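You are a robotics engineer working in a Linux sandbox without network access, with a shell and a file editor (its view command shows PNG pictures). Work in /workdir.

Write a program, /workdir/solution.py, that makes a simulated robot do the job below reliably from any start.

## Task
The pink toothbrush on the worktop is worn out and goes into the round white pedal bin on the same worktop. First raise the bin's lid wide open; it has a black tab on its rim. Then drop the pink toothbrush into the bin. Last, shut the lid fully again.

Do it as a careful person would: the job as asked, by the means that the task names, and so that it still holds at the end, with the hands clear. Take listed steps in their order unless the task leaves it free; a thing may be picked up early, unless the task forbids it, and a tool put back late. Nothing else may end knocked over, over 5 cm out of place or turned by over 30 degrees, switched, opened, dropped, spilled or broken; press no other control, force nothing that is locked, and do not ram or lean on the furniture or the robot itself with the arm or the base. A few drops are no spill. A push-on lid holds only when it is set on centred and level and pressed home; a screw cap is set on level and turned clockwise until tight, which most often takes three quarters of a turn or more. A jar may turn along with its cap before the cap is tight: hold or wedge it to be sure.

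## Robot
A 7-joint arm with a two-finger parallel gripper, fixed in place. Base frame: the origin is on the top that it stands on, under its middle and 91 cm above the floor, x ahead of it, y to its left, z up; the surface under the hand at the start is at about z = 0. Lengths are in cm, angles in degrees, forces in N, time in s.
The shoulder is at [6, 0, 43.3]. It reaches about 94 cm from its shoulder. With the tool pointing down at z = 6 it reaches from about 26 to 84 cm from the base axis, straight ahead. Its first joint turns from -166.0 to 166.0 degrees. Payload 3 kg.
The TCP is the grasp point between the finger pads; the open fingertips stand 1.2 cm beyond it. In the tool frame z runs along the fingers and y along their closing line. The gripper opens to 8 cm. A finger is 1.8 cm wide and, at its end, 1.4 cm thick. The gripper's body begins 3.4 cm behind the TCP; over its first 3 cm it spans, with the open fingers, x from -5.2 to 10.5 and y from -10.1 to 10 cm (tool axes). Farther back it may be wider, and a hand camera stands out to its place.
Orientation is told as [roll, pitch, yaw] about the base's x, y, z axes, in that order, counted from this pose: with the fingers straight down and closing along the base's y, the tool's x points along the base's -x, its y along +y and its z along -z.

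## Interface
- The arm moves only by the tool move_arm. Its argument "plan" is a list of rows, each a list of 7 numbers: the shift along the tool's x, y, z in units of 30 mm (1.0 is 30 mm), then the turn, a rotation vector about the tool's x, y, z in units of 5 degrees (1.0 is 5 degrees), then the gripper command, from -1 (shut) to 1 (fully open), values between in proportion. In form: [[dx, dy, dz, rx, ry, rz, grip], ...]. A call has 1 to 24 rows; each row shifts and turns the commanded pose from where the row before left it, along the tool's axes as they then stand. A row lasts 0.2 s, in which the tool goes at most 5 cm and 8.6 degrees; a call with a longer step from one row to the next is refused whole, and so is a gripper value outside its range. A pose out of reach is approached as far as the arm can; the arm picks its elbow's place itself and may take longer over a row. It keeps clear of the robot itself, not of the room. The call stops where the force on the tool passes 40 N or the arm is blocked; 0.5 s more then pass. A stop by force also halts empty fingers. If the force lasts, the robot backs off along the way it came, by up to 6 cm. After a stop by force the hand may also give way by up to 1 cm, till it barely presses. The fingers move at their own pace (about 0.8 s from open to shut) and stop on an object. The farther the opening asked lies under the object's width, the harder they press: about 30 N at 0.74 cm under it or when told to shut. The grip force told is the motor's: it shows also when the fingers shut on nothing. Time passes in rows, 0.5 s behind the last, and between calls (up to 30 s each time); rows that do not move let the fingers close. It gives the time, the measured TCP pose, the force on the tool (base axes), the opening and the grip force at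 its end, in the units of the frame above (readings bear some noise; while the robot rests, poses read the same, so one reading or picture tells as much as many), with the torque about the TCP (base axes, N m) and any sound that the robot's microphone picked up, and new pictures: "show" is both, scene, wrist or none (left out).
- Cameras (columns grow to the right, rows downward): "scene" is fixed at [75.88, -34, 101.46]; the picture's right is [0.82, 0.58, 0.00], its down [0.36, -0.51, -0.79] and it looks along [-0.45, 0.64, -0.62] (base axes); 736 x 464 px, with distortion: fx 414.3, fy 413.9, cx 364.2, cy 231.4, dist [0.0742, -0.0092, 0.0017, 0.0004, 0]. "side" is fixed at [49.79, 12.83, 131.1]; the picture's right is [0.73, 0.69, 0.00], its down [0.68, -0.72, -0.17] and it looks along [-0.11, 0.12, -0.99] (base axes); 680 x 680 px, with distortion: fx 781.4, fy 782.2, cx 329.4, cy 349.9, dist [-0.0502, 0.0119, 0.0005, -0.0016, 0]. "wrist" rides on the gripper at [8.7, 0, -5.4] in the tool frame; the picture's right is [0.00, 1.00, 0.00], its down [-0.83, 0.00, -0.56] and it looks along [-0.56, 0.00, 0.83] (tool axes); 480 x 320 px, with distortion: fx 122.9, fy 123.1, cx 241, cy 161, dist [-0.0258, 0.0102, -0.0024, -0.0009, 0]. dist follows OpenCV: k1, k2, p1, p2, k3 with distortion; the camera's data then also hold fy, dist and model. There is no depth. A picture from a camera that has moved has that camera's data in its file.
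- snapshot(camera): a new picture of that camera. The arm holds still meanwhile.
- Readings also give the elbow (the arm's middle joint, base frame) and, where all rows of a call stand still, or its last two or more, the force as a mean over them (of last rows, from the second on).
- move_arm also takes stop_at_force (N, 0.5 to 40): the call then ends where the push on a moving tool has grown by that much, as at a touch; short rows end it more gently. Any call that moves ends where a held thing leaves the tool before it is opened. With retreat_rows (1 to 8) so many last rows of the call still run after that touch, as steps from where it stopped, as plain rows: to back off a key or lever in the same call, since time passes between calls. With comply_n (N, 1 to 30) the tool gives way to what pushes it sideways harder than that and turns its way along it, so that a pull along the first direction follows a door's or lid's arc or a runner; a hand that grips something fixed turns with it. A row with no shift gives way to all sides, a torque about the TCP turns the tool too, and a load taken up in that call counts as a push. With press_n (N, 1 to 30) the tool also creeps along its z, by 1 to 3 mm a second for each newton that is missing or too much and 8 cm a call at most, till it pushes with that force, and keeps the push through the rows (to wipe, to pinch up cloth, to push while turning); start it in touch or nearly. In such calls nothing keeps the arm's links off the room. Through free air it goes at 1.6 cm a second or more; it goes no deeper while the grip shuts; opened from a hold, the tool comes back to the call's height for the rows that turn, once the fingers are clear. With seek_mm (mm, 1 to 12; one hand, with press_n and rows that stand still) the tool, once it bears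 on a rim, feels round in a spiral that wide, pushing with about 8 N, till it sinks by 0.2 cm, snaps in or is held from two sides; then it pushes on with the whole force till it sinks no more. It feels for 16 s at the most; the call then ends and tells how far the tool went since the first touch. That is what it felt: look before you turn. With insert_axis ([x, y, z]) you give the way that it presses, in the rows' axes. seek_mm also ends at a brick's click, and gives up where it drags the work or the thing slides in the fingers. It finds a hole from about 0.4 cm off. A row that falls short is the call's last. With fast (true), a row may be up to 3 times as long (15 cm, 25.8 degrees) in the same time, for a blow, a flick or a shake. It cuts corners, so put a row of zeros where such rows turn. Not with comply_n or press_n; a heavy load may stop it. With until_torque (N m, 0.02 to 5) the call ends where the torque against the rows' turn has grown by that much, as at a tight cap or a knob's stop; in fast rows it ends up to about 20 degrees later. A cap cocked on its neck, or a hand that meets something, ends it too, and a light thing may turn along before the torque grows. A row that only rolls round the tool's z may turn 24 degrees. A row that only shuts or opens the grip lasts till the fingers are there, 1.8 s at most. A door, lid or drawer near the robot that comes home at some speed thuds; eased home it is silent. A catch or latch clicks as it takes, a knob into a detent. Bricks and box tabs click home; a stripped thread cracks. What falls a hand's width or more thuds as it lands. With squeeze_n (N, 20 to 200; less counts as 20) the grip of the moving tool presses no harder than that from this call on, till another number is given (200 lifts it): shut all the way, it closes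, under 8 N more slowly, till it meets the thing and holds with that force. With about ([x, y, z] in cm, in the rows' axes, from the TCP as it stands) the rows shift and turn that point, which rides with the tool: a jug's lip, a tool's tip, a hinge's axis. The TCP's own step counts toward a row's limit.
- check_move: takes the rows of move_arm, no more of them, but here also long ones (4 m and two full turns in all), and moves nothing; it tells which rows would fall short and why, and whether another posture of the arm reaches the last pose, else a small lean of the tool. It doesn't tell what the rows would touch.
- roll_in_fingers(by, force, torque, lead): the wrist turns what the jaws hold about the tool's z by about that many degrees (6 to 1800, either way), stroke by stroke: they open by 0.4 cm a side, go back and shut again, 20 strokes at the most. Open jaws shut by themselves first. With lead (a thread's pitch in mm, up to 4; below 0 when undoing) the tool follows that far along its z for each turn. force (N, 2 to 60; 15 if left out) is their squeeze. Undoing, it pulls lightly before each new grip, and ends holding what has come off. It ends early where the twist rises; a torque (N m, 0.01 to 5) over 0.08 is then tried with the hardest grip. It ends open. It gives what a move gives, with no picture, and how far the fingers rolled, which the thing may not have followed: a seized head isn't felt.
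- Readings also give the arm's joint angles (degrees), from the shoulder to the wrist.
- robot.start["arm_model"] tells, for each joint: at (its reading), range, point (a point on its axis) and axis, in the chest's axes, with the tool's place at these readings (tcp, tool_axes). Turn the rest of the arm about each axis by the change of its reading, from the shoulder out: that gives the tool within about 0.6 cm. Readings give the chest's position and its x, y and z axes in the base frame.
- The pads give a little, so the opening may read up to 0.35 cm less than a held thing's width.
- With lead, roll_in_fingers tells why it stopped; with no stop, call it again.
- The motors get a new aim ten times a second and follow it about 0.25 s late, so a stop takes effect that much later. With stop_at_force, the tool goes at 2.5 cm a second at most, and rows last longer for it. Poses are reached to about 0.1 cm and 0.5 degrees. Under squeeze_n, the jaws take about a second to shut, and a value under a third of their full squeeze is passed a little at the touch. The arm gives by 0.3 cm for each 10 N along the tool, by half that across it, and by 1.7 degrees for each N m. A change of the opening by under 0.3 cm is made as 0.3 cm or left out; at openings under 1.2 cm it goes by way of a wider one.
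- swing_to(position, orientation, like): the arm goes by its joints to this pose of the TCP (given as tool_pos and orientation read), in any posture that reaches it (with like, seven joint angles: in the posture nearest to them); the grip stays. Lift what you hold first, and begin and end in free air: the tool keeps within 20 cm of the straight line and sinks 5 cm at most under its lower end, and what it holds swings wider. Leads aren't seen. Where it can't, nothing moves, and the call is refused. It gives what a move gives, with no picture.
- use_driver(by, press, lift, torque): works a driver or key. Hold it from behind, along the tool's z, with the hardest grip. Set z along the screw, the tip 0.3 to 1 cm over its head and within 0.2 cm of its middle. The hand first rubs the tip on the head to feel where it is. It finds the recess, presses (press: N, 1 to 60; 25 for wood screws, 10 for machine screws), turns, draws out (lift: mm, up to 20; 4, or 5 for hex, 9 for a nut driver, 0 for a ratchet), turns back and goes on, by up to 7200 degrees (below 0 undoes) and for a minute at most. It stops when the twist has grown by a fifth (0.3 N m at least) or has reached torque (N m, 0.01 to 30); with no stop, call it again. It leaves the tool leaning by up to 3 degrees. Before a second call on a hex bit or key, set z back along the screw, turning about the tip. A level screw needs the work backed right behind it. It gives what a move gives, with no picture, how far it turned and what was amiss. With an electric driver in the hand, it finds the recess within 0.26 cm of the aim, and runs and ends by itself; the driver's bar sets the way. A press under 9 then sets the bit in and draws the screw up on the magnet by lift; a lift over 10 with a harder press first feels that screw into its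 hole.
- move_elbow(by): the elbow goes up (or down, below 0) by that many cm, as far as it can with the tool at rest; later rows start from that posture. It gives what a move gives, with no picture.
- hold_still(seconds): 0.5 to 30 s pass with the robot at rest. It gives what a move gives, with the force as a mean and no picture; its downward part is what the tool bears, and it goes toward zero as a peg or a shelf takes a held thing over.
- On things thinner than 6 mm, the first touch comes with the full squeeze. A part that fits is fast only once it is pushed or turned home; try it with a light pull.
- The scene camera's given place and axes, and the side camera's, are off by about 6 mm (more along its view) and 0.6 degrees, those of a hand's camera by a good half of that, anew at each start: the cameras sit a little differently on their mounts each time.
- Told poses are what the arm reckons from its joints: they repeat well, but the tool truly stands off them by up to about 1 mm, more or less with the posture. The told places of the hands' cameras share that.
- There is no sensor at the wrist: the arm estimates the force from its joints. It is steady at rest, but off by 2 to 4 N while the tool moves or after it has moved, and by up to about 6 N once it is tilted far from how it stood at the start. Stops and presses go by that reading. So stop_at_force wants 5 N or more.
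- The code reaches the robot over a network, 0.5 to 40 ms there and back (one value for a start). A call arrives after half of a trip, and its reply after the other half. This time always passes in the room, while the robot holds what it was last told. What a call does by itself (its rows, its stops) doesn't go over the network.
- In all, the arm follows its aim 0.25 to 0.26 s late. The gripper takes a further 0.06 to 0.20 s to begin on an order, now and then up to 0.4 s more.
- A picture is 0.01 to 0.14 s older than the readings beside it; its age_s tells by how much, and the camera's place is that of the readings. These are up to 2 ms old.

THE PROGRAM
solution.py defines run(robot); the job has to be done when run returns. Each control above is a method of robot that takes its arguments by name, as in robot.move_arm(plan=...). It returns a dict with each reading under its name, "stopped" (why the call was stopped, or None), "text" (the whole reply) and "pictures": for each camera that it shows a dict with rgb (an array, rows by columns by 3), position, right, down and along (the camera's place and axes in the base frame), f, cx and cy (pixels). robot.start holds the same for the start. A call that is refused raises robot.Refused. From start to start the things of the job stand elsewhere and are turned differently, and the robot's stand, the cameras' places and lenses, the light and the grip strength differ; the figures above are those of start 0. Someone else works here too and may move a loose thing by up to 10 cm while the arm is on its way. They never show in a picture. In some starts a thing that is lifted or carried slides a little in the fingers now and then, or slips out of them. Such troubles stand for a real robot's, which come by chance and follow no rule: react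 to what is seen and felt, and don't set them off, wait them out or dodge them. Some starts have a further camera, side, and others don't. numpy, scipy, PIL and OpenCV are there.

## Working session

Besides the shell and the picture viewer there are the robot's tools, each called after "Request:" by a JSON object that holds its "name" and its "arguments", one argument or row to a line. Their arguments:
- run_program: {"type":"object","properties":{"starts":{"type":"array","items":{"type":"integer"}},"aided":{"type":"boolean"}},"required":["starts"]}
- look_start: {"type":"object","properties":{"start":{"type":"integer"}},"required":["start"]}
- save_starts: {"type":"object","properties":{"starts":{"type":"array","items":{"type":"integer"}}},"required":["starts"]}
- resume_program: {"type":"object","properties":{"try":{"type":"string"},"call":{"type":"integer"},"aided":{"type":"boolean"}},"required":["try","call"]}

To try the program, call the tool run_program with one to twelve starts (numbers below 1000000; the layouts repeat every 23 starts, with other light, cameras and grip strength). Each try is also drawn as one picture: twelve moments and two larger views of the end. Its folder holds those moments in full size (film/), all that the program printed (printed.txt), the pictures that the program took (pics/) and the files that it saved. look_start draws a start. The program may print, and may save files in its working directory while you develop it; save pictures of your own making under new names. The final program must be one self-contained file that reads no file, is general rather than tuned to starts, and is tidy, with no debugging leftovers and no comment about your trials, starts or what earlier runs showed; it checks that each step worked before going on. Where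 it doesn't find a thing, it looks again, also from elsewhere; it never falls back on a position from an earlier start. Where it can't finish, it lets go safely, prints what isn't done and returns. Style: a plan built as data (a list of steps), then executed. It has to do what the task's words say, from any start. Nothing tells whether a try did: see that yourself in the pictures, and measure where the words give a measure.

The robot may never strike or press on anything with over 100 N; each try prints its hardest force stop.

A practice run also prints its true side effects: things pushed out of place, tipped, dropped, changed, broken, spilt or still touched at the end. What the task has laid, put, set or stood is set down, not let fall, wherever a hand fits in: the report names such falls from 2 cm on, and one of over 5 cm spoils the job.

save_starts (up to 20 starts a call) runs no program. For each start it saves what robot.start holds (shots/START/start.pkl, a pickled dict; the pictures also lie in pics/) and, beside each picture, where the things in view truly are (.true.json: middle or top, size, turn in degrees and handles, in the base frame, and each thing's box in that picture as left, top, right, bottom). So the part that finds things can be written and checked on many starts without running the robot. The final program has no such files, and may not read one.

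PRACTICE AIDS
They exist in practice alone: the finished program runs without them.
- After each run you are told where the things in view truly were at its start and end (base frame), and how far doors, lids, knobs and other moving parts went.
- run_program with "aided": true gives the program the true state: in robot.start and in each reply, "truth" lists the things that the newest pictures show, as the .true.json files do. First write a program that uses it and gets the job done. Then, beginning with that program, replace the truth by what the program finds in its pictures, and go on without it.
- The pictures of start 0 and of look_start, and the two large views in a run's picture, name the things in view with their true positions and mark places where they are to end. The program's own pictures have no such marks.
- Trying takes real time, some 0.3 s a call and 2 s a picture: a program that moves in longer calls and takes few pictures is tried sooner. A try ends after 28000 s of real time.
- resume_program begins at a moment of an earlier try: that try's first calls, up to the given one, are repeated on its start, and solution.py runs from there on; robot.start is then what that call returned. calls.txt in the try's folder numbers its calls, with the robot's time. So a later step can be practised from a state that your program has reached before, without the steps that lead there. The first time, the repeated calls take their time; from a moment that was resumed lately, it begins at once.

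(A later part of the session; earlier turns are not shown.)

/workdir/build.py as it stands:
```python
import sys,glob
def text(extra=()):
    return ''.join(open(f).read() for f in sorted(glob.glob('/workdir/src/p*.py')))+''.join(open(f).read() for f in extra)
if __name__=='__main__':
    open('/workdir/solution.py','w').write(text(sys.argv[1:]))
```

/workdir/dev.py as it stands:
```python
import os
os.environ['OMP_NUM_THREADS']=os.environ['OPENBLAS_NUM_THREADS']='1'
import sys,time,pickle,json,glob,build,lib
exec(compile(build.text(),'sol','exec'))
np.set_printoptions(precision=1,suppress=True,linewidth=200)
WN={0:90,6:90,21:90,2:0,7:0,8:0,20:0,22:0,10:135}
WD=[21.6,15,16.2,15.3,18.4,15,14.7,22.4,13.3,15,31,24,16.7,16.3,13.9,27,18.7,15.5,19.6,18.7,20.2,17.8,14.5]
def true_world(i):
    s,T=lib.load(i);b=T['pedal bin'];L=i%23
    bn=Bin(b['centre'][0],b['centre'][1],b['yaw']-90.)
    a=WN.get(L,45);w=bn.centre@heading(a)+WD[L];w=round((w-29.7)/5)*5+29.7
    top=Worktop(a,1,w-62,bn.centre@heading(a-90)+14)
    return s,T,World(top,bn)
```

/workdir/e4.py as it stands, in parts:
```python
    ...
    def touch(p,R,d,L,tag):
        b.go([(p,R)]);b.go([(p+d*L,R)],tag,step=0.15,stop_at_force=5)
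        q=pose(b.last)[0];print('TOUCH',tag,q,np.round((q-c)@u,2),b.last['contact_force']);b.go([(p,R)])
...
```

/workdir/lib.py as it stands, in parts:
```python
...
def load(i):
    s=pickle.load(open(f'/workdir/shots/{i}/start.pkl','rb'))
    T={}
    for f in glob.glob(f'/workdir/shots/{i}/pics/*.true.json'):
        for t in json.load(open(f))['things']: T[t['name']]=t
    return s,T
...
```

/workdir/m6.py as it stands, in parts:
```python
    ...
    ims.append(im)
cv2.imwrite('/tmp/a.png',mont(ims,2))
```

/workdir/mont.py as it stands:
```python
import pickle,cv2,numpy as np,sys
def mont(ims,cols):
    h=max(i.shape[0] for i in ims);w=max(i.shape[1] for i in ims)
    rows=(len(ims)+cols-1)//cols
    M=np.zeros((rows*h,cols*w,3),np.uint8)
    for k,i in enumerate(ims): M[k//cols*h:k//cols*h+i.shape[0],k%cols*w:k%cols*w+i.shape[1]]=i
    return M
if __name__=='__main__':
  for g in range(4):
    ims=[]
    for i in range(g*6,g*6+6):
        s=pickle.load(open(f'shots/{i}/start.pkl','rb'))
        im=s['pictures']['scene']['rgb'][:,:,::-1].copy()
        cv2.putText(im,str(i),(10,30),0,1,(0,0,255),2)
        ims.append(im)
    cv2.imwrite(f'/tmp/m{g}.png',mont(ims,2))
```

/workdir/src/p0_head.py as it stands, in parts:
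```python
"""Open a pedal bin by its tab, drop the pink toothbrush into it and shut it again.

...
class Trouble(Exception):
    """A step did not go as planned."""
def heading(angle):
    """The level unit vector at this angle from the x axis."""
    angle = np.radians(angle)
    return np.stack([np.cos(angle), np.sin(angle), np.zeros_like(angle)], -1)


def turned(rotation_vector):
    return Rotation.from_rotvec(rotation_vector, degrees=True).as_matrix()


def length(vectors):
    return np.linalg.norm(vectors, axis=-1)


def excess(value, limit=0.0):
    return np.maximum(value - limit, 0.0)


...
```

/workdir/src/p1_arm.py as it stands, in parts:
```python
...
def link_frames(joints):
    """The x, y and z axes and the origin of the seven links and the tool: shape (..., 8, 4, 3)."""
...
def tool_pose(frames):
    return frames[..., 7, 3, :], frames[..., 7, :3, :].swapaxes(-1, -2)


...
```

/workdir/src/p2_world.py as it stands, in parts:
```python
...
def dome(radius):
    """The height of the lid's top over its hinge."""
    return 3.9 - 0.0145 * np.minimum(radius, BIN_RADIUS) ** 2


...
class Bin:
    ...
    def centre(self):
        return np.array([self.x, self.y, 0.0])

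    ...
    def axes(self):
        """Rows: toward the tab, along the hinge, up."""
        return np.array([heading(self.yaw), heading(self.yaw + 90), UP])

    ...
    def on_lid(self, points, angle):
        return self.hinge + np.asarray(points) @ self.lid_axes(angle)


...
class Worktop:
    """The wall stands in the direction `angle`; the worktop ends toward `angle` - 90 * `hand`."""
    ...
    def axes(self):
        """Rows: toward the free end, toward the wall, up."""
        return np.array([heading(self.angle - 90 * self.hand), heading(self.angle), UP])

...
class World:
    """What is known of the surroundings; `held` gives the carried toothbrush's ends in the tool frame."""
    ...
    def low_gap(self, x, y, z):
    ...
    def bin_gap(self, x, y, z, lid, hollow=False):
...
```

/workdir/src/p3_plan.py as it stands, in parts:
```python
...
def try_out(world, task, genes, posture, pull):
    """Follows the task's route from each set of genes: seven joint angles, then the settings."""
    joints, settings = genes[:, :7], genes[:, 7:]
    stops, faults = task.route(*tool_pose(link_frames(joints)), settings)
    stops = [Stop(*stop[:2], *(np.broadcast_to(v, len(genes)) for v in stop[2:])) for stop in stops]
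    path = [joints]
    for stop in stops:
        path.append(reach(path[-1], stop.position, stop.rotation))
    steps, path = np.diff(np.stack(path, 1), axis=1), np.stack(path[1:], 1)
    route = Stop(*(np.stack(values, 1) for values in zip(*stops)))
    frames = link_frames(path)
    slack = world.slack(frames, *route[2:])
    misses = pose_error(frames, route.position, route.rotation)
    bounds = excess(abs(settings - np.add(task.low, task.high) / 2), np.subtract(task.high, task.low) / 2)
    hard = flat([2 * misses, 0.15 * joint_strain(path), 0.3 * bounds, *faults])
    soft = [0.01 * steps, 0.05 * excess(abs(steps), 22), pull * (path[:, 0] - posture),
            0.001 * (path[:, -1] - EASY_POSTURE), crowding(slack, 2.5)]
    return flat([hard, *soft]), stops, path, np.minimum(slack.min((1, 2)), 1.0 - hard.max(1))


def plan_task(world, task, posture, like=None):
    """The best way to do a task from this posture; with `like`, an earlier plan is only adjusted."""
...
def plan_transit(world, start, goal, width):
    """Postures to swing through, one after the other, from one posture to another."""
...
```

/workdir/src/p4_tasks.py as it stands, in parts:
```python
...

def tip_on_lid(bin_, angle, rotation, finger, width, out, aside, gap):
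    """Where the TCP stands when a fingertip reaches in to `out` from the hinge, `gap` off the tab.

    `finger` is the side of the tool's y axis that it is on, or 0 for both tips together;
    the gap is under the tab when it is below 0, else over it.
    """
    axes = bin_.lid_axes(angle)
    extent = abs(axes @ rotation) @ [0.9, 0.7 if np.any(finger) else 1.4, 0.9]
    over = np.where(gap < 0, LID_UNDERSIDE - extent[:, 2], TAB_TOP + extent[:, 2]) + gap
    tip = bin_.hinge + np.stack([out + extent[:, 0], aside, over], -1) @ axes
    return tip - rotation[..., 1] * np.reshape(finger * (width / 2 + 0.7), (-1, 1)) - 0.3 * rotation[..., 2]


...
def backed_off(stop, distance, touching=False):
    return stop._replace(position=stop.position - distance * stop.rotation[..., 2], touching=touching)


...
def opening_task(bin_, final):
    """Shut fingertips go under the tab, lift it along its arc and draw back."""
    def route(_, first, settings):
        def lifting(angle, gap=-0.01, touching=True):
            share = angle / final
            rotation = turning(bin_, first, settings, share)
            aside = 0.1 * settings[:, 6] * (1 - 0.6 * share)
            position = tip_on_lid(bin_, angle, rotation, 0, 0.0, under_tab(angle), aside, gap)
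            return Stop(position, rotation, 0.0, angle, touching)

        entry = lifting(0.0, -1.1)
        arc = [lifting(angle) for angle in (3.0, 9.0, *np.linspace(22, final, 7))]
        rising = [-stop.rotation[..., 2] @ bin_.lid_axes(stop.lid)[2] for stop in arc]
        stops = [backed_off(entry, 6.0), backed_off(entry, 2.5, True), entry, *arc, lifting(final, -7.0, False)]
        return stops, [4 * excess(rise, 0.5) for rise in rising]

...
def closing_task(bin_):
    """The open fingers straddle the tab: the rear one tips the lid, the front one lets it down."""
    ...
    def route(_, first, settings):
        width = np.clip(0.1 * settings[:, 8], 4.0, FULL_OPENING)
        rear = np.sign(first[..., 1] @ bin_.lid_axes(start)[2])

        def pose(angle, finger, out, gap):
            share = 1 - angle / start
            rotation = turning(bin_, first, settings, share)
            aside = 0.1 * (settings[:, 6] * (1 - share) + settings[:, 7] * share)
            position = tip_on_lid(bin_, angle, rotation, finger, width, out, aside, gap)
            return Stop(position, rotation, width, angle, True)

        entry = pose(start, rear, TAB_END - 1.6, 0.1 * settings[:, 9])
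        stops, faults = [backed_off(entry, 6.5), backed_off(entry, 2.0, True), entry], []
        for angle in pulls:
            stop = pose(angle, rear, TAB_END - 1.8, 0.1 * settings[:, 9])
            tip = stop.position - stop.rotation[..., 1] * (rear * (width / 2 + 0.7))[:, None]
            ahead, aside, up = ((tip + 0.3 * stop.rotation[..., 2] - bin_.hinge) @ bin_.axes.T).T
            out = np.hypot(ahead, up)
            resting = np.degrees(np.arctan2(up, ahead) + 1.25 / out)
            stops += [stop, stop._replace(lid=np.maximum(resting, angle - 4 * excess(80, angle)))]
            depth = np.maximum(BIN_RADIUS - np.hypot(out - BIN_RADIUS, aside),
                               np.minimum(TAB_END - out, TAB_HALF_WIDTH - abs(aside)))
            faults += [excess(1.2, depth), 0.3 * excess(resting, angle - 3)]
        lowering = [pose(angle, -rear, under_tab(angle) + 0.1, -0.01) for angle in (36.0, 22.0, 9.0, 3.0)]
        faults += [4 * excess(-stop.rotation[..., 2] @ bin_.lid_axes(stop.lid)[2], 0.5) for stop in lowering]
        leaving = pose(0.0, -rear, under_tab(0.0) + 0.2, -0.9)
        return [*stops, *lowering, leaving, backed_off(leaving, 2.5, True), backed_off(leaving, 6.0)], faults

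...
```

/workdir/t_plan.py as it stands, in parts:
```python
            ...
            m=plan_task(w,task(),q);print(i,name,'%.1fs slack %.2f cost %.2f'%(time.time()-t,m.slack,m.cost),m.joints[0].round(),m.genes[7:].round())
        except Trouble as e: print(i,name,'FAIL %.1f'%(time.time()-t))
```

```bash
cd /workdir/src; python - <<'EOF'
s=open('p4_tasks.py').read()
s=s.replace("return stops, [4 * excess(rise, 0.5) for rise in rising]","return stops, [0.012 * settings[:, 6], *(4 * excess(rise, 0.5) for rise in rising)]")
s=s.replace("stops, faults = [backed_off(entry, 6.5), backed_off(entry, 2.0, True), entry], []","stops, faults = [backed_off(entry, 6.5), backed_off(entry, 2.0, True), entry], [0.012 * settings[:, 6:8]]")
s+='''

def brush_ends(brush):
    return brush.grip + np.outer([BRUSH_HEAD, -BRUSH_BUTT], heading(brush.yaw))


def gripped_ends(brush, position, rotation):
    """The toothbrush's head and butt in the tool frame, once the fingers have squared it up."""
    lengthwise = heading(brush.yaw)
    level = np.cross(rotation[..., 1], UP)
    level = level * np.sign(level @ lengthwise)[..., None] / length(level)[..., None]
    shift = (position - brush.grip) @ lengthwise
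    reaches = np.stack([BRUSH_HEAD - shift, -BRUSH_BUTT - shift], -1)
    return (reaches[..., None] * level[..., None, :] - position[..., None, 2:] * UP + 0.6 * UP) @ rotation


def picking_task(world, brush):
    """The fingers come down astride the handle, shut, and lift it out from under whatever is over it."""
    lengthwise = heading(brush.yaw)

    def route(_, rotation, settings):
        height = 0.12 + abs(rotation[:, 2]) @ [0.9, PICK_OPENING / 2 + 1.4, 1.2]
        position = (brush.grip + 0.1 * settings[:, :1] * lengthwise) * [1, 1, 0] + height[:, None] * UP
        down = Stop(position, rotation, PICK_OPENING, world.bin.lid, True)
        sideways = np.c_[0.2 * settings[:, 1:3], np.zeros(len(settings))]
        lifts = [down._replace(position=position + shift, width=1.0)
                 for shift in (3 * UP, 3.5 * UP + sideways, 8 * UP + sideways, 14 * UP + sideways)]
        ends = gripped_ends(brush, position, rotation) @ rotation.swapaxes(1, 2)
        points = np.stack([stop.position[:, None] + np.linspace(*ends.swapaxes(0, 1), 7, axis=1) for stop in lifts], 1)
        x, y, z = np.moveaxis(points, -1, 0).copy()
        carried = np.minimum(world.low_gap(x, y, z), world.bin_gap(x, y, z, world.bin.lid))
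        skew, roll, pitch = rotation[..., 1] @ lengthwise, rotation[:, 2, 1], 1 + rotation[:, 2, 2]
        faults = [1.2 * skew, 15 * excess(abs(skew), 0.4), 5 * roll, 40 * excess(abs(roll), 0.09),
                  0.4 * rotation[:, 2, 0], 15 * excess(pitch, 0.18), 0.008 * (settings - [8, 0, 0]),
                  0.3 * excess(1.0, carried[:, 0]), 0.3 * excess(2.0, carried[:, 1:])]
        return [backed_off(down, 9.0), backed_off(down, 5.0), backed_off(down, 2.5, True), down, *lifts], faults

    return Task(route, brush.grip + 8 * UP, (-35, -50, -50), (40, 50, 50))


def dropping_task(world):
    """The toothbrush dips head first into the middle of the open bin."""
    def route(position, rotation, _):
        head, butt = np.moveaxis(position[:, None] + world.held @ rotation.swapaxes(1, 2) - world.bin.centre, 1, 0)
        over = Stop(position, rotation, 1.0, world.bin.lid)
        dipped = over._replace(position=position + (BIN_HEIGHT - 6.5 - head[:, 2:]) * UP)
        faults = [0.3 * (head[:, 2] - BIN_HEIGHT - 5), 0.06 * (head + butt)[:, :2],
                  0.3 * excess(length(head[:, :2]), 6.0), 0.3 * excess(length(butt[:, :2]), 6.5),
                  0.3 * excess(head[:, 2] + 13, butt[:, 2])]
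        return [over, dipped._replace(position=(dipped.position + position) / 2), dipped], faults

    return Task(route, world.bin.centre + (BIN_HEIGHT + 15) * UP)


def looking_task(world, target, eye, width):
    """The hand camera stands near `eye` and has `target` in the part of its picture that is free."""
    def route(position, rotation, _):
        camera = position + rotation @ CAMERA_AT
        sight = ((target - camera)[:, None] @ rotation @ CAMERA_AXES.T)[:, 0]
        faults = [0.06 * (camera - eye), 2.5 * (sight / length(sight)[:, None] - [0.0, -0.3, 0.95])]
        stop = Stop(position, rotation, width, world.bin.lid)
        return [stop], [fault / np.hypot(1, 1.2 * fault) for fault in faults]

    return Task(route, eye + 10 * (target - eye) / length(target - eye))
'''
s=s.replace("def tip_on_lid","PICK_OPENING = 3.6\n\n\ndef tip_on_lid")
open('p4_tasks.py','w').write(s)
EOF
cat > p6_exec.py <<'EOF'


# ---------------------------------------------------------------- driving the robot

def pose_of(reading):
    rotation = Rotation.from_euler("xyz", reading["orientation"], degrees=True).as_matrix() @ TOOL_DOWN
    return np.array(reading["tool_pos"], float), rotation


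class Arm:
    """The robot's controls in terms of postures and stops; it keeps the newest reading."""

    def __init__(self, robot):
        self.robot, self.reading = robot, robot.start
        self.grip = robot.start["gripper_width"] / 4 - 1

    @property
    def joints(self):
        return np.array(self.reading["joint angles"], float)

    @property
    def width(self):
        return self.reading["gripper_width"]

    def call(self, control, **arguments):
        try:
            self.reading = getattr(self.robot, control)(**arguments)
        except self.robot.Refused as refusal:
            raise Trouble(f"the robot refused a move ({refusal})") from refusal
        if self.reading["stopped"]:
            raise Trouble(f"a move was stopped ({self.reading['stopped']})")

    def set_opening(self, width):
        self.grip = float(np.clip(width / 4 - 1, -1, 1))
        self.call("move_arm", plan=[[0, 0, 0, 0, 0, 0, self.grip]])

    def swing(self, postures):
        """Goes through the postures in hops so short that the joints' own way stays on the planned one."""
        begin = self.joints
        for end in postures:
            hops = int(np.ceil((abs(end - begin) / [25, 25, 30, 30, 40, 35, 50]).max() - 0.02))
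            for joints in np.linspace(begin, end, hops + 1)[1:]:
                position, rotation = tool_pose(link_frames(joints))
                angles = Rotation.from_matrix(rotation @ TOOL_DOWN).as_euler("xyz", degrees=True)
                self.call("swing_to", position=position.tolist(), orientation=angles.tolist(), like=joints.tolist())
            begin = end

    def rows_through(self, stops, step):
        position, rotation = pose_of(self.reading)
        rows = []
        for stop in stops:
            shift = stop.position - position
            turn = Rotation.from_matrix(rotation.T @ stop.rotation).as_rotvec(degrees=True)
            count = int(np.ceil(max(length(shift) / step, length(turn) / min(3 * step, 7)) - 0.01))
            for _ in range(count):
                rows.append([*(shift @ rotation / 3 / count).tolist(), *(turn / 5 / count).tolist(), self.grip])
                position, rotation = position + shift / count, rotation @ turned(turn / count)
        return rows

    def glide(self, stops, step=1.5, force=None):
        """Moves the tool straight from stop to stop, `step` cm a row; `force` ends it at a hard touch."""
        rows = self.rows_through(stops, step)
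        guard = {"stop_at_force": force} if force else {}
        for first in range(0, len(rows), 24):
            self.call("move_arm", plan=rows[first:first + 24], **guard)
        if length(pose_of(self.reading)[0] - stops[-1].position) > 1.0:
            raise Trouble("the hand fell short of its aim")
EOF
cd ..; cat > aid1.py <<'EOF'


import pickle,time
WN={0:90,6:90,21:90,2:0,7:0,8:0,20:0,22:0,10:135}
WD=[21.6,15,16.2,15.3,18.4,15,14.7,22.4,13.3,15,31,24,16.7,16.3,13.9,27,18.7,15.5,19.6,18.7,20.2,17.8,14.5]
BX=[(49.8,28.1),(58.4,-16.4),(33.6,-48.9),(53.1,-19.2),(47.4,-17.4),(39.3,-18.8),(42.1,19.7),(17.1,-46.1),(36.8,-47.6),(58.6,-16.6),(32.3,37.8),(47,-25),(47.6,-8.3),(46.2,-20.7),(49.4,-19.9),(38.5,-35),(41.4,-25.5),(42.5,-22.3),(38.2,-17),(54.8,-10.3),(29.5,-48),(48.8,17),(35.2,-51.7)]
def run(robot):
    np.set_printoptions(precision=1,suppress=True,linewidth=200)
    arm=Arm(robot);T={};LOG=[]
    def take(r):
        t=r.get('truth');t=t.get('things',t) if isinstance(t,dict) else t
        T.update({x['name']:x for x in t or []})
    def look(tag,cams=('wrist',)):
        pics={}
        for c in cams:
            r=robot.snapshot(camera=c);take(r);pics.update(r['pictures'])
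        b=T['pedal bin'];world.bin=Bin(b['centre'][0],b['centre'][1],b['yaw']-90.,T['pedal bin lid']['now'])
        LOG.append(dict(tag=tag,pics=pics,truth=dict(T),reading={k:v for k,v in arm.reading.items() if k!='pictures'}))
        pickle.dump(LOG,open('log.pkl','wb'))
        print(tag,world.bin,T['toothbrush']['centre'],'t',arm.reading['clock'])
    take(robot.start)
    b=T['pedal bin'];L=int(np.argmin(length(np.array(BX)-b['centre'][:2])))
    bn=Bin(b['centre'][0],b['centre'][1],b['yaw']-90.)
    a=WN.get(L,45);w=bn.centre@heading(a)+WD[L];w=round((w-29.7)/5)*5+29.7
    world=World(Worktop(a,1,w-62,bn.centre@heading(a-90)+14),bn)
    oc=arm.call
    def call(c,**k):
        try: oc(c,**k)
        finally:
            r=arm.reading;h=[x for x in r['text'].split('\n') if 'heard' in x]
            if h or length(np.array(r['contact_force']))>7: print('     ',c,h,r['contact_force'])
    arm.call=call
    def goto(task,name):
        m=plan_task(world,task,arm.joints)
        p=plan_transit(world,arm.joints,m.joints[0],arm.width);arm.swing(p)
        print(name,'slack %.2f cost %.2f'%(m.slack,m.cost),m.joints[0].round(),m.genes[7:].round(),'off',(arm.joints-m.joints[0]).round())
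        return m
    def again(task,m):
        m=plan_task(world,task,arm.joints,m);print('   again slack %.2f cost %.2f'%(m.slack,m.cost));return m
    def brush():
        t=T['toothbrush'];h=np.array(t['handles'][0]);d=np.array(t['centre'])-h
        return Brush(h,np.degrees(np.arctan2(d[1],d[0])))
    def spot(along,back,z): return np.array([along,back,z])@world.top.axes
    try:
        al=world.bin.centre@world.top.axes[0]
        goto(looking_task(world,spot(al-12,world.top.front+25,0),spot(al-16,world.top.front+18,62),8),'survey');look('survey')
        goto(looking_task(world,world.bin.centre+30*UP,world.bin.centre+58*UP-15*world.top.axes[1]-5*world.top.axes[0],8),'lookbin');look('bin')
        arm.set_opening(0)
        wall=min((world.top.wall-world.bin.on_lid([[12.55+r*np.cos(t),r*np.sin(t),dome(r)] for r in (0,5,9,12.5) for t in np.arange(0,6.28,.3)],91)@world.top.axes[1]))
        final=91. if wall>0 else 88.
        m=goto(opening_task(world.bin,final),'open');look('preopen');m=again(opening_task(world.bin,final),m)
        arm.glide(m.stops[:4],1.0,15);arm.glide(m.stops[4:-2],1.5);arm.glide(m.stops[-2:-1],0.6,20);print('   qerr',(arm.joints-m.joints[-2]).round());arm.glide(m.stops[-1:])
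        look('opened',('wrist','scene'))
        arm.set_opening(PICK_OPENING)
        m=goto(picking_task(world,brush()),'pick');look('prepick');br=brush();m=again(picking_task(world,br),m)
        arm.glide(m.stops[:3],1.5);look('prepick2');arm.glide(m.stops[3:4],0.6,15);arm.set_opening(0);print('   width',arm.width)
        world.held=gripped_ends(br,*pose_of(arm.reading))
        arm.glide(m.stops[4:],1.5);look('held');print('   width',arm.width)
        m=goto(dropping_task(world),'drop');look('predrop');m=again(dropping_task(world),m)
        arm.glide(m.stops,1.5);arm.set_opening(5);world.held=None;arm.glide(m.stops[:1],2)
        goto(looking_task(world,world.bin.centre+25*UP,world.bin.centre+62*UP+4*world.bin.axes[0],5),'lookin');look('inside')
        m=plan_task(world,closing_task(world.bin),arm.joints);arm.set_opening(m.stops[0].width)
        arm.swing(plan_transit(world,arm.joints,m.joints[0],arm.width));print('close slack %.2f cost %.2f'%(m.slack,m.cost),m.joints[0].round(),m.genes[7:].round())
        look('preclose');m=again(closing_task(world.bin),m);arm.set_opening(m.stops[0].width)
        arm.glide(m.stops[:3],1.0,15);look('forked',('scene',));arm.glide(m.stops[3:9],1.2);look('pulled',('scene',));arm.glide(m.stops[9:12],1.5);arm.glide(m.stops[12:14],0.5,15);print('   qerr',(arm.joints-m.joints[13]).round());arm.glide(m.stops[14:],1.5)
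        look('closed')
    except Trouble as e:
        print('TROUBLE',e,arm.reading['text']);look('trouble',('scene',))
EOF
python build.py aid1.py; cat > t_pick.py <<'EOF'
from dev import *
for i in map(int,sys.argv[1:]):
    s,T,w=true_world(i);q=np.array(s['joint angles']);w.bin=replace(w.bin,lid=90.)
    t=T['toothbrush'];h=np.array(t['handles'][0]);d=np.array(t['centre'])-h;br=Brush(h,np.degrees(np.arctan2(d[1],d[0])))
    t=time.time()
    try:
        m=plan_task(w,picking_task(w,br),q);R=m.stops[0].rotation
        print(i,'pick %.1fs slack %.2f cost %.2f'%(time.time()-t,m.slack,m.cost),m.joints[0].round(),m.genes[7:].round(),np.degrees(np.arcsin([R[:,1]@heading(br.yaw),R[2,1],R[2,0]])),end=' ')
        w.held=gripped_ends(br,m.stops[3].position,R);t=time.time()
        d=plan_task(w,dropping_task(w),m.joints[-1]);print('drop %.1fs slack %.2f cost %.2f'%(time.time()-t,d.slack,d.cost),end=' ');t=time.time()
        p=plan_transit(w,m.joints[-1],d.joints[0],1.);print('transit %.1fs'%(time.time()-t),abs(np.diff([m.joints[-1]]+p,axis=0)).sum(0).round())
    except Trouble as e: print(i,'FAIL %.1f'%(time.time()-t),e)
EOF
(python t_pick.py $(seq 0 11) > /tmp/o1.txt &  python t_pick.py $(seq 12 22) > /tmp/o2.txt; wait); cat /tmp/o1.txt /tmp/o2.txt | sed 's/  */ /g'
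```

```text
0 pick 0.6s slack 0.90 cost 0.48 [ -20. 31. 18. 151. -150. -7. -142.] [20. 2. -2.] [-7.2 -0.8 14.1] drop 1.0s slack -0.27 cost 2.27 transit 0.1s [131. 72. 78. 36. 69. 106. 108.]
1 pick 0.5s slack 0.79 cost 0.28 [-10. 22. 14. 157. -73. 36. -0.] [ 5. 14. -2.] [ 1.6 0.2 31. ] 1 FAIL 1.0 there is no room for the hand
2 pick 0.5s slack 0.77 cost 0.32 [-59. 23. 7. 154. -34. 38. 0.] [ -2. 4. -13.] [-6.2 0.7 35. ] drop 0.2s slack 1.00 cost 0.04 transit 0.0s [39. 75. 38. 40. 55. 61. 47.]
3 pick 0.5s slack 0.93 cost 0.35 [ 35. -81. -112. 159. -97. 90. -147.] [ -2. 8. -16.] [ 2.8 -0.3 -19.4] drop 0.2s slack 0.99 cost 0.08 transit 0.0s [37. 11. 59. 43. 51. 69. 22.]
4 pick 0.6s slack 0.81 cost 0.17 [-94. 26. -3. 145. 9. 39. 1.] [ 4. -0. -3.] [ 0.7 0. 28.8] drop 0.2s slack 0.99 cost 0.06 transit 0.0s [ 55. 46. 32. 28. 66. 106. 36.]
5 pick 0.6s slack 0.80 cost 0.24 [-115. 25. -0. 148. 28. 37. 8.] [ 4. -1. -4.] [ 1.9 -0.2 30.2] drop 0.2s slack 0.98 cost 0.11 transit 0.1s [ 59. 42. 12. 42. 81. 60. 104.]
6 pick 0.5s slack 0.74 cost 0.34 [-41. 24. -13. 155. -22. 34. -10.] [ 40. 7. -10.] [ 7.4 0.3 35. ] 6 FAIL 1.1 there is no room for the hand
7 pick 0.5s slack 0.74 cost 0.48 [-96. 24. -17. 156. 69. 42. -3.] [ 40. -11. -9.] [ 1.5 0.3 35.5] 7 FAIL 1.0 there is no room for the hand
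8 pick 0.6s slack 0.80 cost 0.28 [-78. 22. -1. 155. 7. 34. -0.] [ 1. 1. -30.] [-4.7 -0.1 30.4] drop 0.2s slack 1.00 cost 0.05 transit 0.0s [19. 51. 14. 40. 33. 76. 48.]
9 pick 0.5s slack 0.83 cost 0.13 [-63. 29. -5. 135. 12. 41. 2.] [11. 1. -2.] [-0.6 -0. 25.6] 9 FAIL 1.0 there is no room for the hand
10 pick 0.5s slack 0.78 cost 0.27 [ 8. 23. -10. 155. -21. 34. -9.] [-1. 11. -1.] [-1.8 0.2 33.7] drop 0.2s slack 0.97 cost 0.06 transit 0.7s [ 80. 130. 35. 30. 121. 124. 136.]
11 pick 0.5s slack 0.82 cost 0.16 [-60. 28. -13. 140. -15. 36. -20.] [ 5. 1. -2.] [-0.6 0.1 27.2] drop 0.2s slack 0.99 cost 0.05 transit 0.0s [41. 52. 35. 36. 49. 98. 24.]
12 pick 0.6s slack 0.86 cost 0.12 [-49. 33. -6. 127. 3. 41. -7.] [ 6. 1. -1.] [ 0.3 0.1 20.9] drop 0.2s slack 0.97 cost 0.07 transit 0.0s [ 35. 56. 16. 47. 21. 127. 21.]
13 pick 0.5s slack 0.81 cost 0.22 [-102. 23. 1. 150. 17. 35. 5.] [12. -0. -4.] [-1.3 -0.1 29.1] 13 FAIL 1.0 there is no room for the hand
14 pick 0.5s slack 0.79 cost 0.25 [-43. 24. -24. 156. -40. 25. -18.] [14. 3. -5.] [ 3.4 0.4 31.1] 14 FAIL 1.0 there is no room for the hand
15 pick 0.5s slack 0.78 cost 0.22 [-82. 23. -8. 155. -10. 35. -7.] [ 18. 0. -12.] [ 0.8 0.2 33.5] 15 FAIL 1.0 there is no room for the hand
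16 pick 0.5s slack 0.77 cost 0.28 [-54. 24. -21. 157. -35. 29. -13.] [ -3. 3. -15.] [-4. 0.5 34.9] drop 0.2s slack 1.00 cost 0.05 transit 0.1s [38. 41. 12. 18. 30. 95. 16.]
17 pick 0.5s slack 0.80 cost 0.51 [-45. 22. -24. 160. -35. 24. -16.] [ 18. 6. -20.] [-21.5 1.4 30.8] drop 0.2s slack 0.99 cost 0.06 transit 0.0s [32. 46. 16. 32. 36. 89. 13.]
18 pick 0.5s slack 0.89 cost 0.12 [-66. 35. -1. 122. -18. 36. -30.] [ 7. 1. -1.] [-1.5 0.3 15.9] drop 0.2s slack 0.98 cost 0.13 transit 0.0s [ 63. 62. 11. 26. 78. 123. 59.]
19 pick 0.5s slack 0.88 cost 0.39 [ -47. 32. 13. 149. -147. -12. -162.] [15. -4. -4.] [-1.8 0.5 16.7] drop 0.2s slack 0.71 cost 0.32 transit 0.4s [ 91. 91. 118. 45. 193. 96. 57.]
20 pick 0.5s slack 0.62 cost 0.48 [-120. 24. 5. 154. 30. 36. 6.] [-14. -3. -9.] [18.5 -0.6 35. ] drop 0.3s slack 1.00 cost 0.05 transit 0.2s [34. 43. 8. 38. 49. 96. 27.]
21 pick 0.5s slack 0.81 cost 0.22 [-29. 74. -67. 148. 82. 87. -36.] [ 5. -2. -5.] [ 0.2 -0.1 28.6] drop 0.2s slack 0.99 cost 0.09 transit 0.0s [66. 95. 97. 33. 89. 76. 53.]
22 pick 0.5s slack 0.77 cost 0.47 [-82. 28. 30. 153. -57. 47. 7.] [ -5. 2. -17.] [-13.9 1. 35. ] drop 0.2s slack 1.00 cost 0.05 transit 0.0s [23. 54. 25. 37. 48. 51. 34.]
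```

```bash
cd /workdir/src; python - <<'EOF'
s=open('p4_tasks.py').read()
s=s.replace("0.4 * rotation[:, 2, 0]","1.3 * rotation[:, 2, 0]").replace("faults = [1.2 * skew","faults = [2 * skew")
s=s.replace("def route(position, rotation, _):\n        head, butt","def route(position, rotation, settings):\n        head, butt")
s=s.replace("(BIN_HEIGHT - 6.5 - head[:, 2:]) * UP)","(BIN_HEIGHT - 0.2 * settings - head[:, 2:]) * UP)")
s=s.replace("0.3 * excess(head[:, 2] + 13, butt[:, 2])]","0.3 * excess(head[:, 2] + 13, butt[:, 2]), 0.006 * (settings - 60)]")
s=s.replace("return Task(route, world.bin.centre + (BIN_HEIGHT + 15) * UP)","return Task(route, world.bin.centre + (BIN_HEIGHT + 15) * UP, (0,), (50,))")
open('p4_tasks.py','w').write(s)
EOF
cd ..; python build.py aid1.py; (python t_pick.py $(seq 0 11) > /tmp/o1.txt &  python t_pick.py $(seq 12 22) > /tmp/o2.txt; wait); cat /tmp/o1.txt /tmp/o2.txt | sed 's/  */ /g' | cut -c1-170
```

```text
0 pick 0.6s slack 0.82 cost 0.55 [ -5. 26. 10. 152. -150. -6. -132.] [31. 3. -7.] [-3.1 -1.3 7.6] drop 0.2s slack 0.99 cost 0.15 transit 0.0s [31. 81. 27. 30. 73. 58. 67.
1 pick 0.5s slack 0.84 cost 0.37 [ 76. -62. -115. 163. -105. 60. -21.] [20. 19. 8.] [0.5 1.8 4.1] drop 0.2s slack 0.99 cost 0.12 transit 0.0s [22. 59. 55. 22. 81. 45. 39.
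2 pick 0.6s slack 0.90 cost 0.57 [ 29. -73. -112. 161. -98. 82. -159.] [-24. 12. -17.] [ 1.6 -0.7 -17. ] drop 0.2s slack 1.00 cost 0.09 transit 0.2s [33. 22. 58. 40. 71. 
3 pick 0.6s slack 0.70 cost 0.52 [ 35. -80. -112. 160. -100. 84. 27.] [-31. 11. -12.] [ 3.9 1.1 13.2] drop 0.2s slack 0.99 cost 0.10 transit 0.0s [35. 15. 50. 45. 50. 74.
4 pick 0.5s slack 0.82 cost 0.25 [-97. 19. 3. 162. 6. 7. 6.] [ -6. -1. -14.] [ 0.3 -0. 7.9] drop 0.2s slack 0.99 cost 0.11 transit 0.0s [ 61. 40. 47. 22. 53. 136. 68.]
5 pick 0.5s slack 0.77 cost 0.34 [-120. 19. 12. 162. 18. 8. 24.] [ -9. -6. -14.] [ 0.8 -0.6 10.1] drop 0.2s slack 0.97 cost 0.19 transit 0.1s [ 60. 64. 31. 84. 87. 136. 1
6 pick 0.5s slack 0.50 cost 0.76 [ 22. -78. -112. 158. -96. 91. 24.] [ 40. 7. -15.] [10.2 0.2 22.5] drop 0.2s slack 0.99 cost 0.26 transit 0.1s [ 61. 29. 41. 7. 144. 85. 
7 pick 0.5s slack 0.76 cost 0.52 [-119. 29. 6. 146. -151. -11. 36.] [38. -4. -2.] [-0.5 0.4 -9.2] drop 0.2s slack 0.64 cost 0.37 transit 0.2s [ 76. 54. 63. 41. 101. 17. 7
8 pick 0.5s slack 0.87 cost 0.49 [ 1. -71. -114. 159. -93. 70. -121.] [-17. 0. -30.] [ 2.9 0.3 -13. ] drop 0.2s slack 0.99 cost 0.10 transit 0.0s [33. 26. 39. 33. 77. 39.
9 pick 0.5s slack 0.93 cost 0.17 [-67. 22. 1. 156. 4. 5. 11.] [12. 1. -3.] [-0.2 -0.1 3.2] drop 0.2s slack 1.00 cost 0.11 transit 0.0s [45. 60. 51. 47. 56. 66. 34.]
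10 pick 0.5s slack 0.69 cost 0.46 [ 71. -74. -113. 161. -100. 80. 23.] [-17. 20. -4.] [-0.9 0.5 13.7] drop 0.2s slack 0.99 cost 0.15 transit 0.6s [ 64. 69. 137. 28. 177. 
11 pick 0.5s slack 0.91 cost 0.20 [-76. 21. -6. 158. -6. 4. -37.] [ 4. 1. -4.] [-0.1 0.1 3.9] drop 0.2s slack 0.97 cost 0.12 transit 0.0s [ 68. 62. 38. 10. 19. 143. 27.]
12 pick 0.6s slack 0.93 cost 0.14 [-54. 26. -2. 145. 3. 12. -8.] [ 5. 1. -2.] [0.2 0.1 2.9] drop 0.2s slack 0.97 cost 0.16 transit 0.1s [ 56. 46. 17. 27. 59. 142. 77.]
13 pick 0.5s slack 0.80 cost 0.34 [-11. 50. -62. 159. 91. 50. -34.] [20. -3. -9.] [0.3 0.3 8.7] drop 0.2s slack 0.98 cost 0.18 transit 0.7s [ 64. 81. 53. 7. 84. 126. 59.]
14 pick 0.5s slack 0.89 cost 0.29 [ -1. -66. -114. 161. -105. 64. -15.] [ 16. 2. -13.] [0.3 0.8 5. ] drop 0.2s slack 1.00 cost 0.14 transit 0.0s [65. 44. 66. 26. 68. 25. 
15 pick 0.5s slack 0.53 cost 0.51 [-84. 18. -9. 162. -11. 20. -9.] [ 40. -1. -24.] [ 0.3 0.4 21.3] drop 0.2s slack 0.99 cost 0.18 transit 0.0s [35. 47. 26. 10. 79. 64. 47
16 pick 0.5s slack 0.91 cost 0.61 [ 3. -63. -113. 161. -99. 74. -173.] [-22. 4. -20.] [ 2.6 -1.1 -17.2] drop 0.2s slack 0.99 cost 0.11 transit 0.0s [55. 18. 45. 26. 77. 8
17 pick 0.5s slack 0.59 cost 0.84 [-19. 49. -64. 161. 93. 62. -3.] [ 37. -9. -17.] [-9.6 -2.5 18.5] drop 0.2s slack 0.98 cost 0.15 transit 0.2s [35. 78. 32. 40. 80. 48. 2
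18 pick 0.5s slack 0.94 cost 0.14 [-69. 31. -2. 133. -3. 18. -47.] [ 7. 1. -1.] [-0.2 0.3 2.4] drop 0.2s slack 0.97 cost 0.15 transit 0.0s [ 50. 60. 16. 19. 70. 127. 46.]
19 pick 0.5s slack 0.97 cost 0.40 [ -42. 28. 11. 153. -144. -7. 17.] [ 8. -4. -7.] [ 0.8 -1.4 -10.4] drop 0.2s slack 1.00 cost 0.11 transit 0.0s [58. 53. 28. 30. 52. 29. 
20 pick 0.5s slack 0.52 cost 1.00 [-24. 65. -67. 157. 91. 78. -19.] [-35. -5. -7.] [13.9 -1.7 21.5] drop 0.2s slack 0.99 cost 0.08 transit 0.2s [ 46. 62. 37. 39. 20. 110.
21 pick 0.5s slack 0.81 cost 0.30 [ -8. 75. -66. 162. 103. 75. -34.] [ -8. -6. -15.] [ 0.2 -0.2 8.3] drop 0.2s slack 0.98 cost 0.15 transit 0.0s [ 64. 115. 61. 35. 106. 8
22 pick 0.5s slack 0.87 cost 0.68 [ 37. -67. -113. 162. -100. 77. -171.] [-35. 13. -18.] [ 3.9 -1. -17. ] drop 0.2s slack 1.00 cost 0.09 transit 0.0s [29. 12. 39. 49. 79.
```

Request:
{"name": "run_program", "arguments": {
  "starts": [19],
  "aided": true
}}

```text
start 19: the program ran to its end; ended at 91 s after 64 calls; force stops 0; side effects: none; picture: runs/011_start19/film.png
truly, at the start (base frame, cm): pedal bin lid middle [54.7, -10.3, 36.3], turned to -0.0 degrees (shut 0.0, open 94.0); toothbrush middle [28.9, 1.6, 0.8], turned 96.0 degrees; pedal bin middle [54.8, -10.3, 17.3], turned -91.0 degrees
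truly, at the end (base frame, cm): pedal bin lid middle [54.7, -10.2, 36.3], turned to -0.0 degrees (shut 0.0, open 94.0); toothbrush middle [24.6, -5.9, 0.8], turned 98.0 degrees; pedal bin middle [54.8, -10.3, 17.3], turned -91.0 degrees; pedal middle [39.8, -10.0, 3.9], turned to -0.0 degrees (shut 0.0, open 6.0); nail brush middle [34.0, -31.5, 1.7], turned -40.0 degrees; bar of soap middle [45.3, -40.0, 1.5], turned -50.0 degrees; soap dispenser pump middle [40.2, 17.5, 15.8], slid to -0.0 (shut 0.0, open 1.3)
truly, parts that move: pedal bin lid turns from 0 (shut) to 94 (open) degrees: -0 at the start, -0 to 87.2 on the way, -0 at the end; pedal turns from 0 (shut) to 6 (open) degrees: -0 at the start, -0 to -0 on the way, -0 at the end; soap dispenser pump slides from 0 (shut) to 13 (open) mm: -0 at the start, -0 to -0 on the way, -0 at the end
survey slack 0.99 cost 0.02 [-19. -37. -10. 133.  -7.  93. -21.] [] off [-0.  0. -0.  0. -0. -0. -0.]
survey Bin(x=54.8, y=-10.3, yaw=-181.0, lid=-0.0) [28.9, 1.6, 0.8] t 3.6
lookbin slack 0.99 cost 0.01 [-11. -20. -12. 125.  11.  71. -32.] [] off [ 1.  0. -1. -0. -1.  0.  0.]
bin Bin(x=54.8, y=-10.3, yaw=-181.0, lid=-0.0) [28.9, 1.6, 0.8] t 6.7
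open slack 0.80 cost 0.22 [-37.  13. -30. 157.  78. 108.   2.] [19. 20. -7. -1. 12. -0. 16.] off [-1. -0.  1. -0. -0. -0.  0.]
preopen Bin(x=54.8, y=-10.3, yaw=-181.0, lid=-0.0) [28.9, 1.6, 0.8] t 13.0
   again slack 0.80 cost 0.18
   qerr [ 1. -0. -1.  0.  0. -0. -0.]
opened Bin(x=54.8, y=-10.3, yaw=-181.0, lid=87.2) [28.9, 1.6, 0.8] t 27.9
pick slack 0.77 cost 0.67 [ -42.   28.   12.  153. -144.   -6. -162.] [ 9. -4. -6.] off [ 0. -0.  0.  0. -0.  0.  0.]
prepick Bin(x=54.8, y=-10.3, yaw=-181.0, lid=87.2) [28.9, 1.6, 0.8] t 41.6
   again slack 0.76 cost 0.24
prepick2 Bin(x=54.8, y=-10.3, yaw=-181.0, lid=87.2) [24.6, -5.9, 0.8] t 43.6
   width 0.0
held Bin(x=54.8, y=-10.3, yaw=-181.0, lid=87.2) [24.6, -5.9, 0.8] t 48.9
   width 0.0
drop slack 0.98 cost 0.25 [  1. -25. -13. 153. -10.   5. -25.] [17.] off [ 1. -0. -1. -0. -1.  0.  1.]
predrop Bin(x=54.8, y=-10.3, yaw=-181.0, lid=87.2) [24.6, -5.9, 0.8] t 58.9
   again slack 0.98 cost 0.10
lookin slack 0.99 cost 0.03 [  7. -18.  -5. 122. -18.  74. -67.] [] off [ 1.  0. -1. -0. -0.  0.  0.]
inside Bin(x=54.8, y=-10.3, yaw=-181.0, lid=87.2) [24.6, -5.9, 0.8] t 67.8
close slack 0.69 cost 0.78 [-41.  10.  10.  83.  40.  91.   9.] [-55.  35.  -8.   7.   1.  11.  24.  26.  79.   8.]
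preclose Bin(x=54.8, y=-10.3, yaw=-181.0, lid=87.2) [24.6, -5.9, 0.8] t 74.5
   again slack 0.69 cost 0.69
forked Bin(x=54.8, y=-10.3, yaw=-181.0, lid=87.2) [24.6, -5.9, 0.8] t 79.1
pulled Bin(x=54.8, y=-10.3, yaw=-181.0, lid=50.8) [24.6, -5.9, 0.8] t 82.1
   qerr [ 0. -0. -0. -0.  0. -0.  0.]
closed Bin(x=54.8, y=-10.3, yaw=-181.0, lid=-0.0) [24.6, -5.9, 0.8] t 90.5
```

View /workdir/runs/011_start19/film.png

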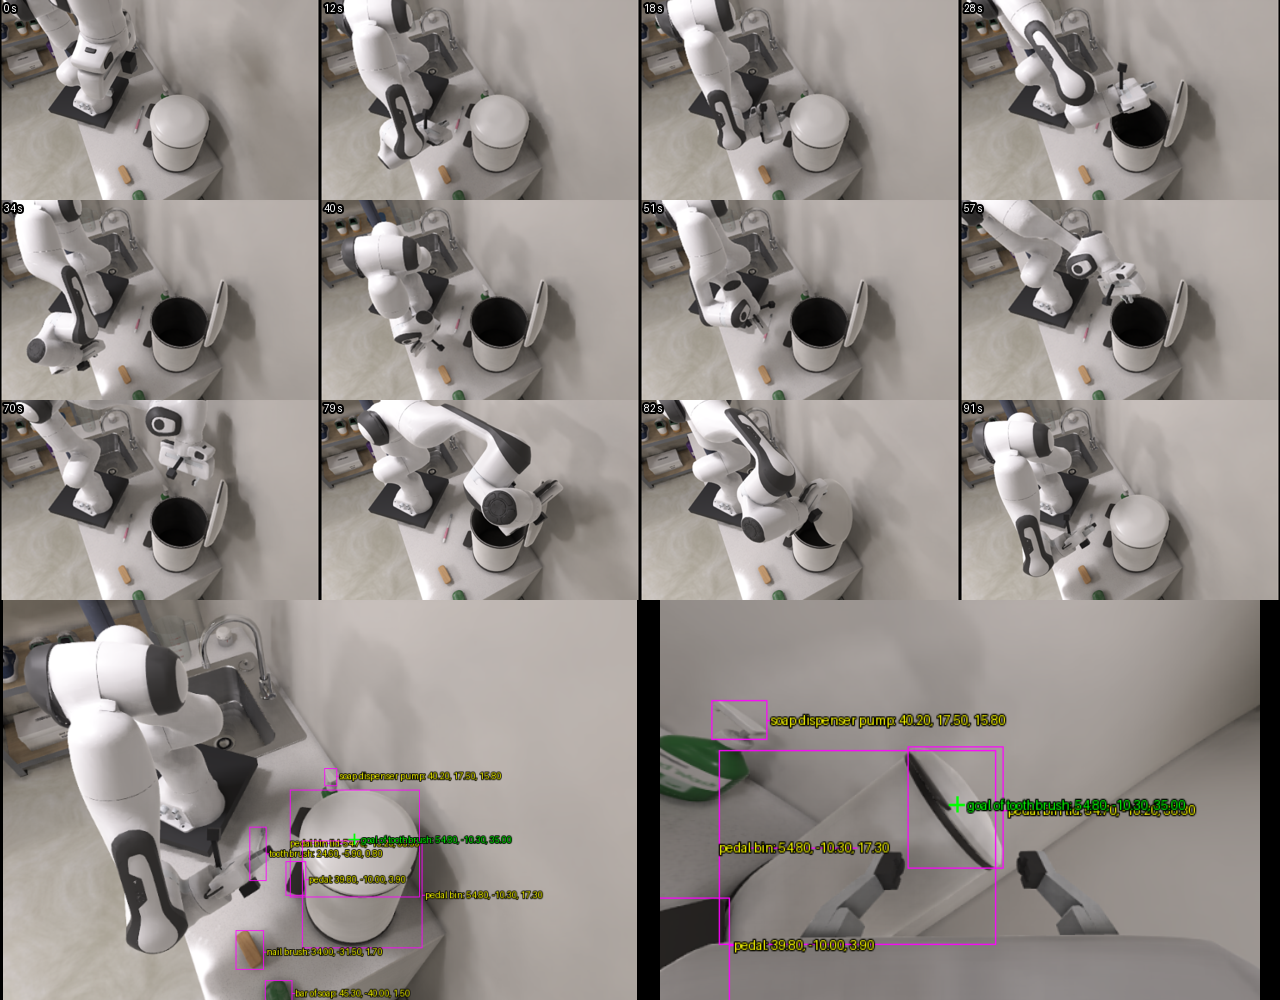

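```bash
cd /workdir; cat > showlog.py <<'EOF'
import pickle,sys,cv2,glob
from mont import mont
L=pickle.load(open(glob.glob(f'runs/{sys.argv[1]}*/log.pkl')[0],'rb'));cam=sys.argv[2];ims=[]
for e in L:
    if cam in e['pics'] and (len(sys.argv)<5 or e['tag'] in sys.argv[4:]):
        im=e['pics'][cam]['rgb'][:,:,::-1].copy();cv2.putText(im,e['tag'],(5,im.shape[0]-8),0,.7,(0,0,255),2);ims.append(im)
cv2.imwrite('/tmp/a.png',mont(ims,int(sys.argv[3])))
EOF
python showlog.py 011 wrist 3
```

```text
(no output)
```

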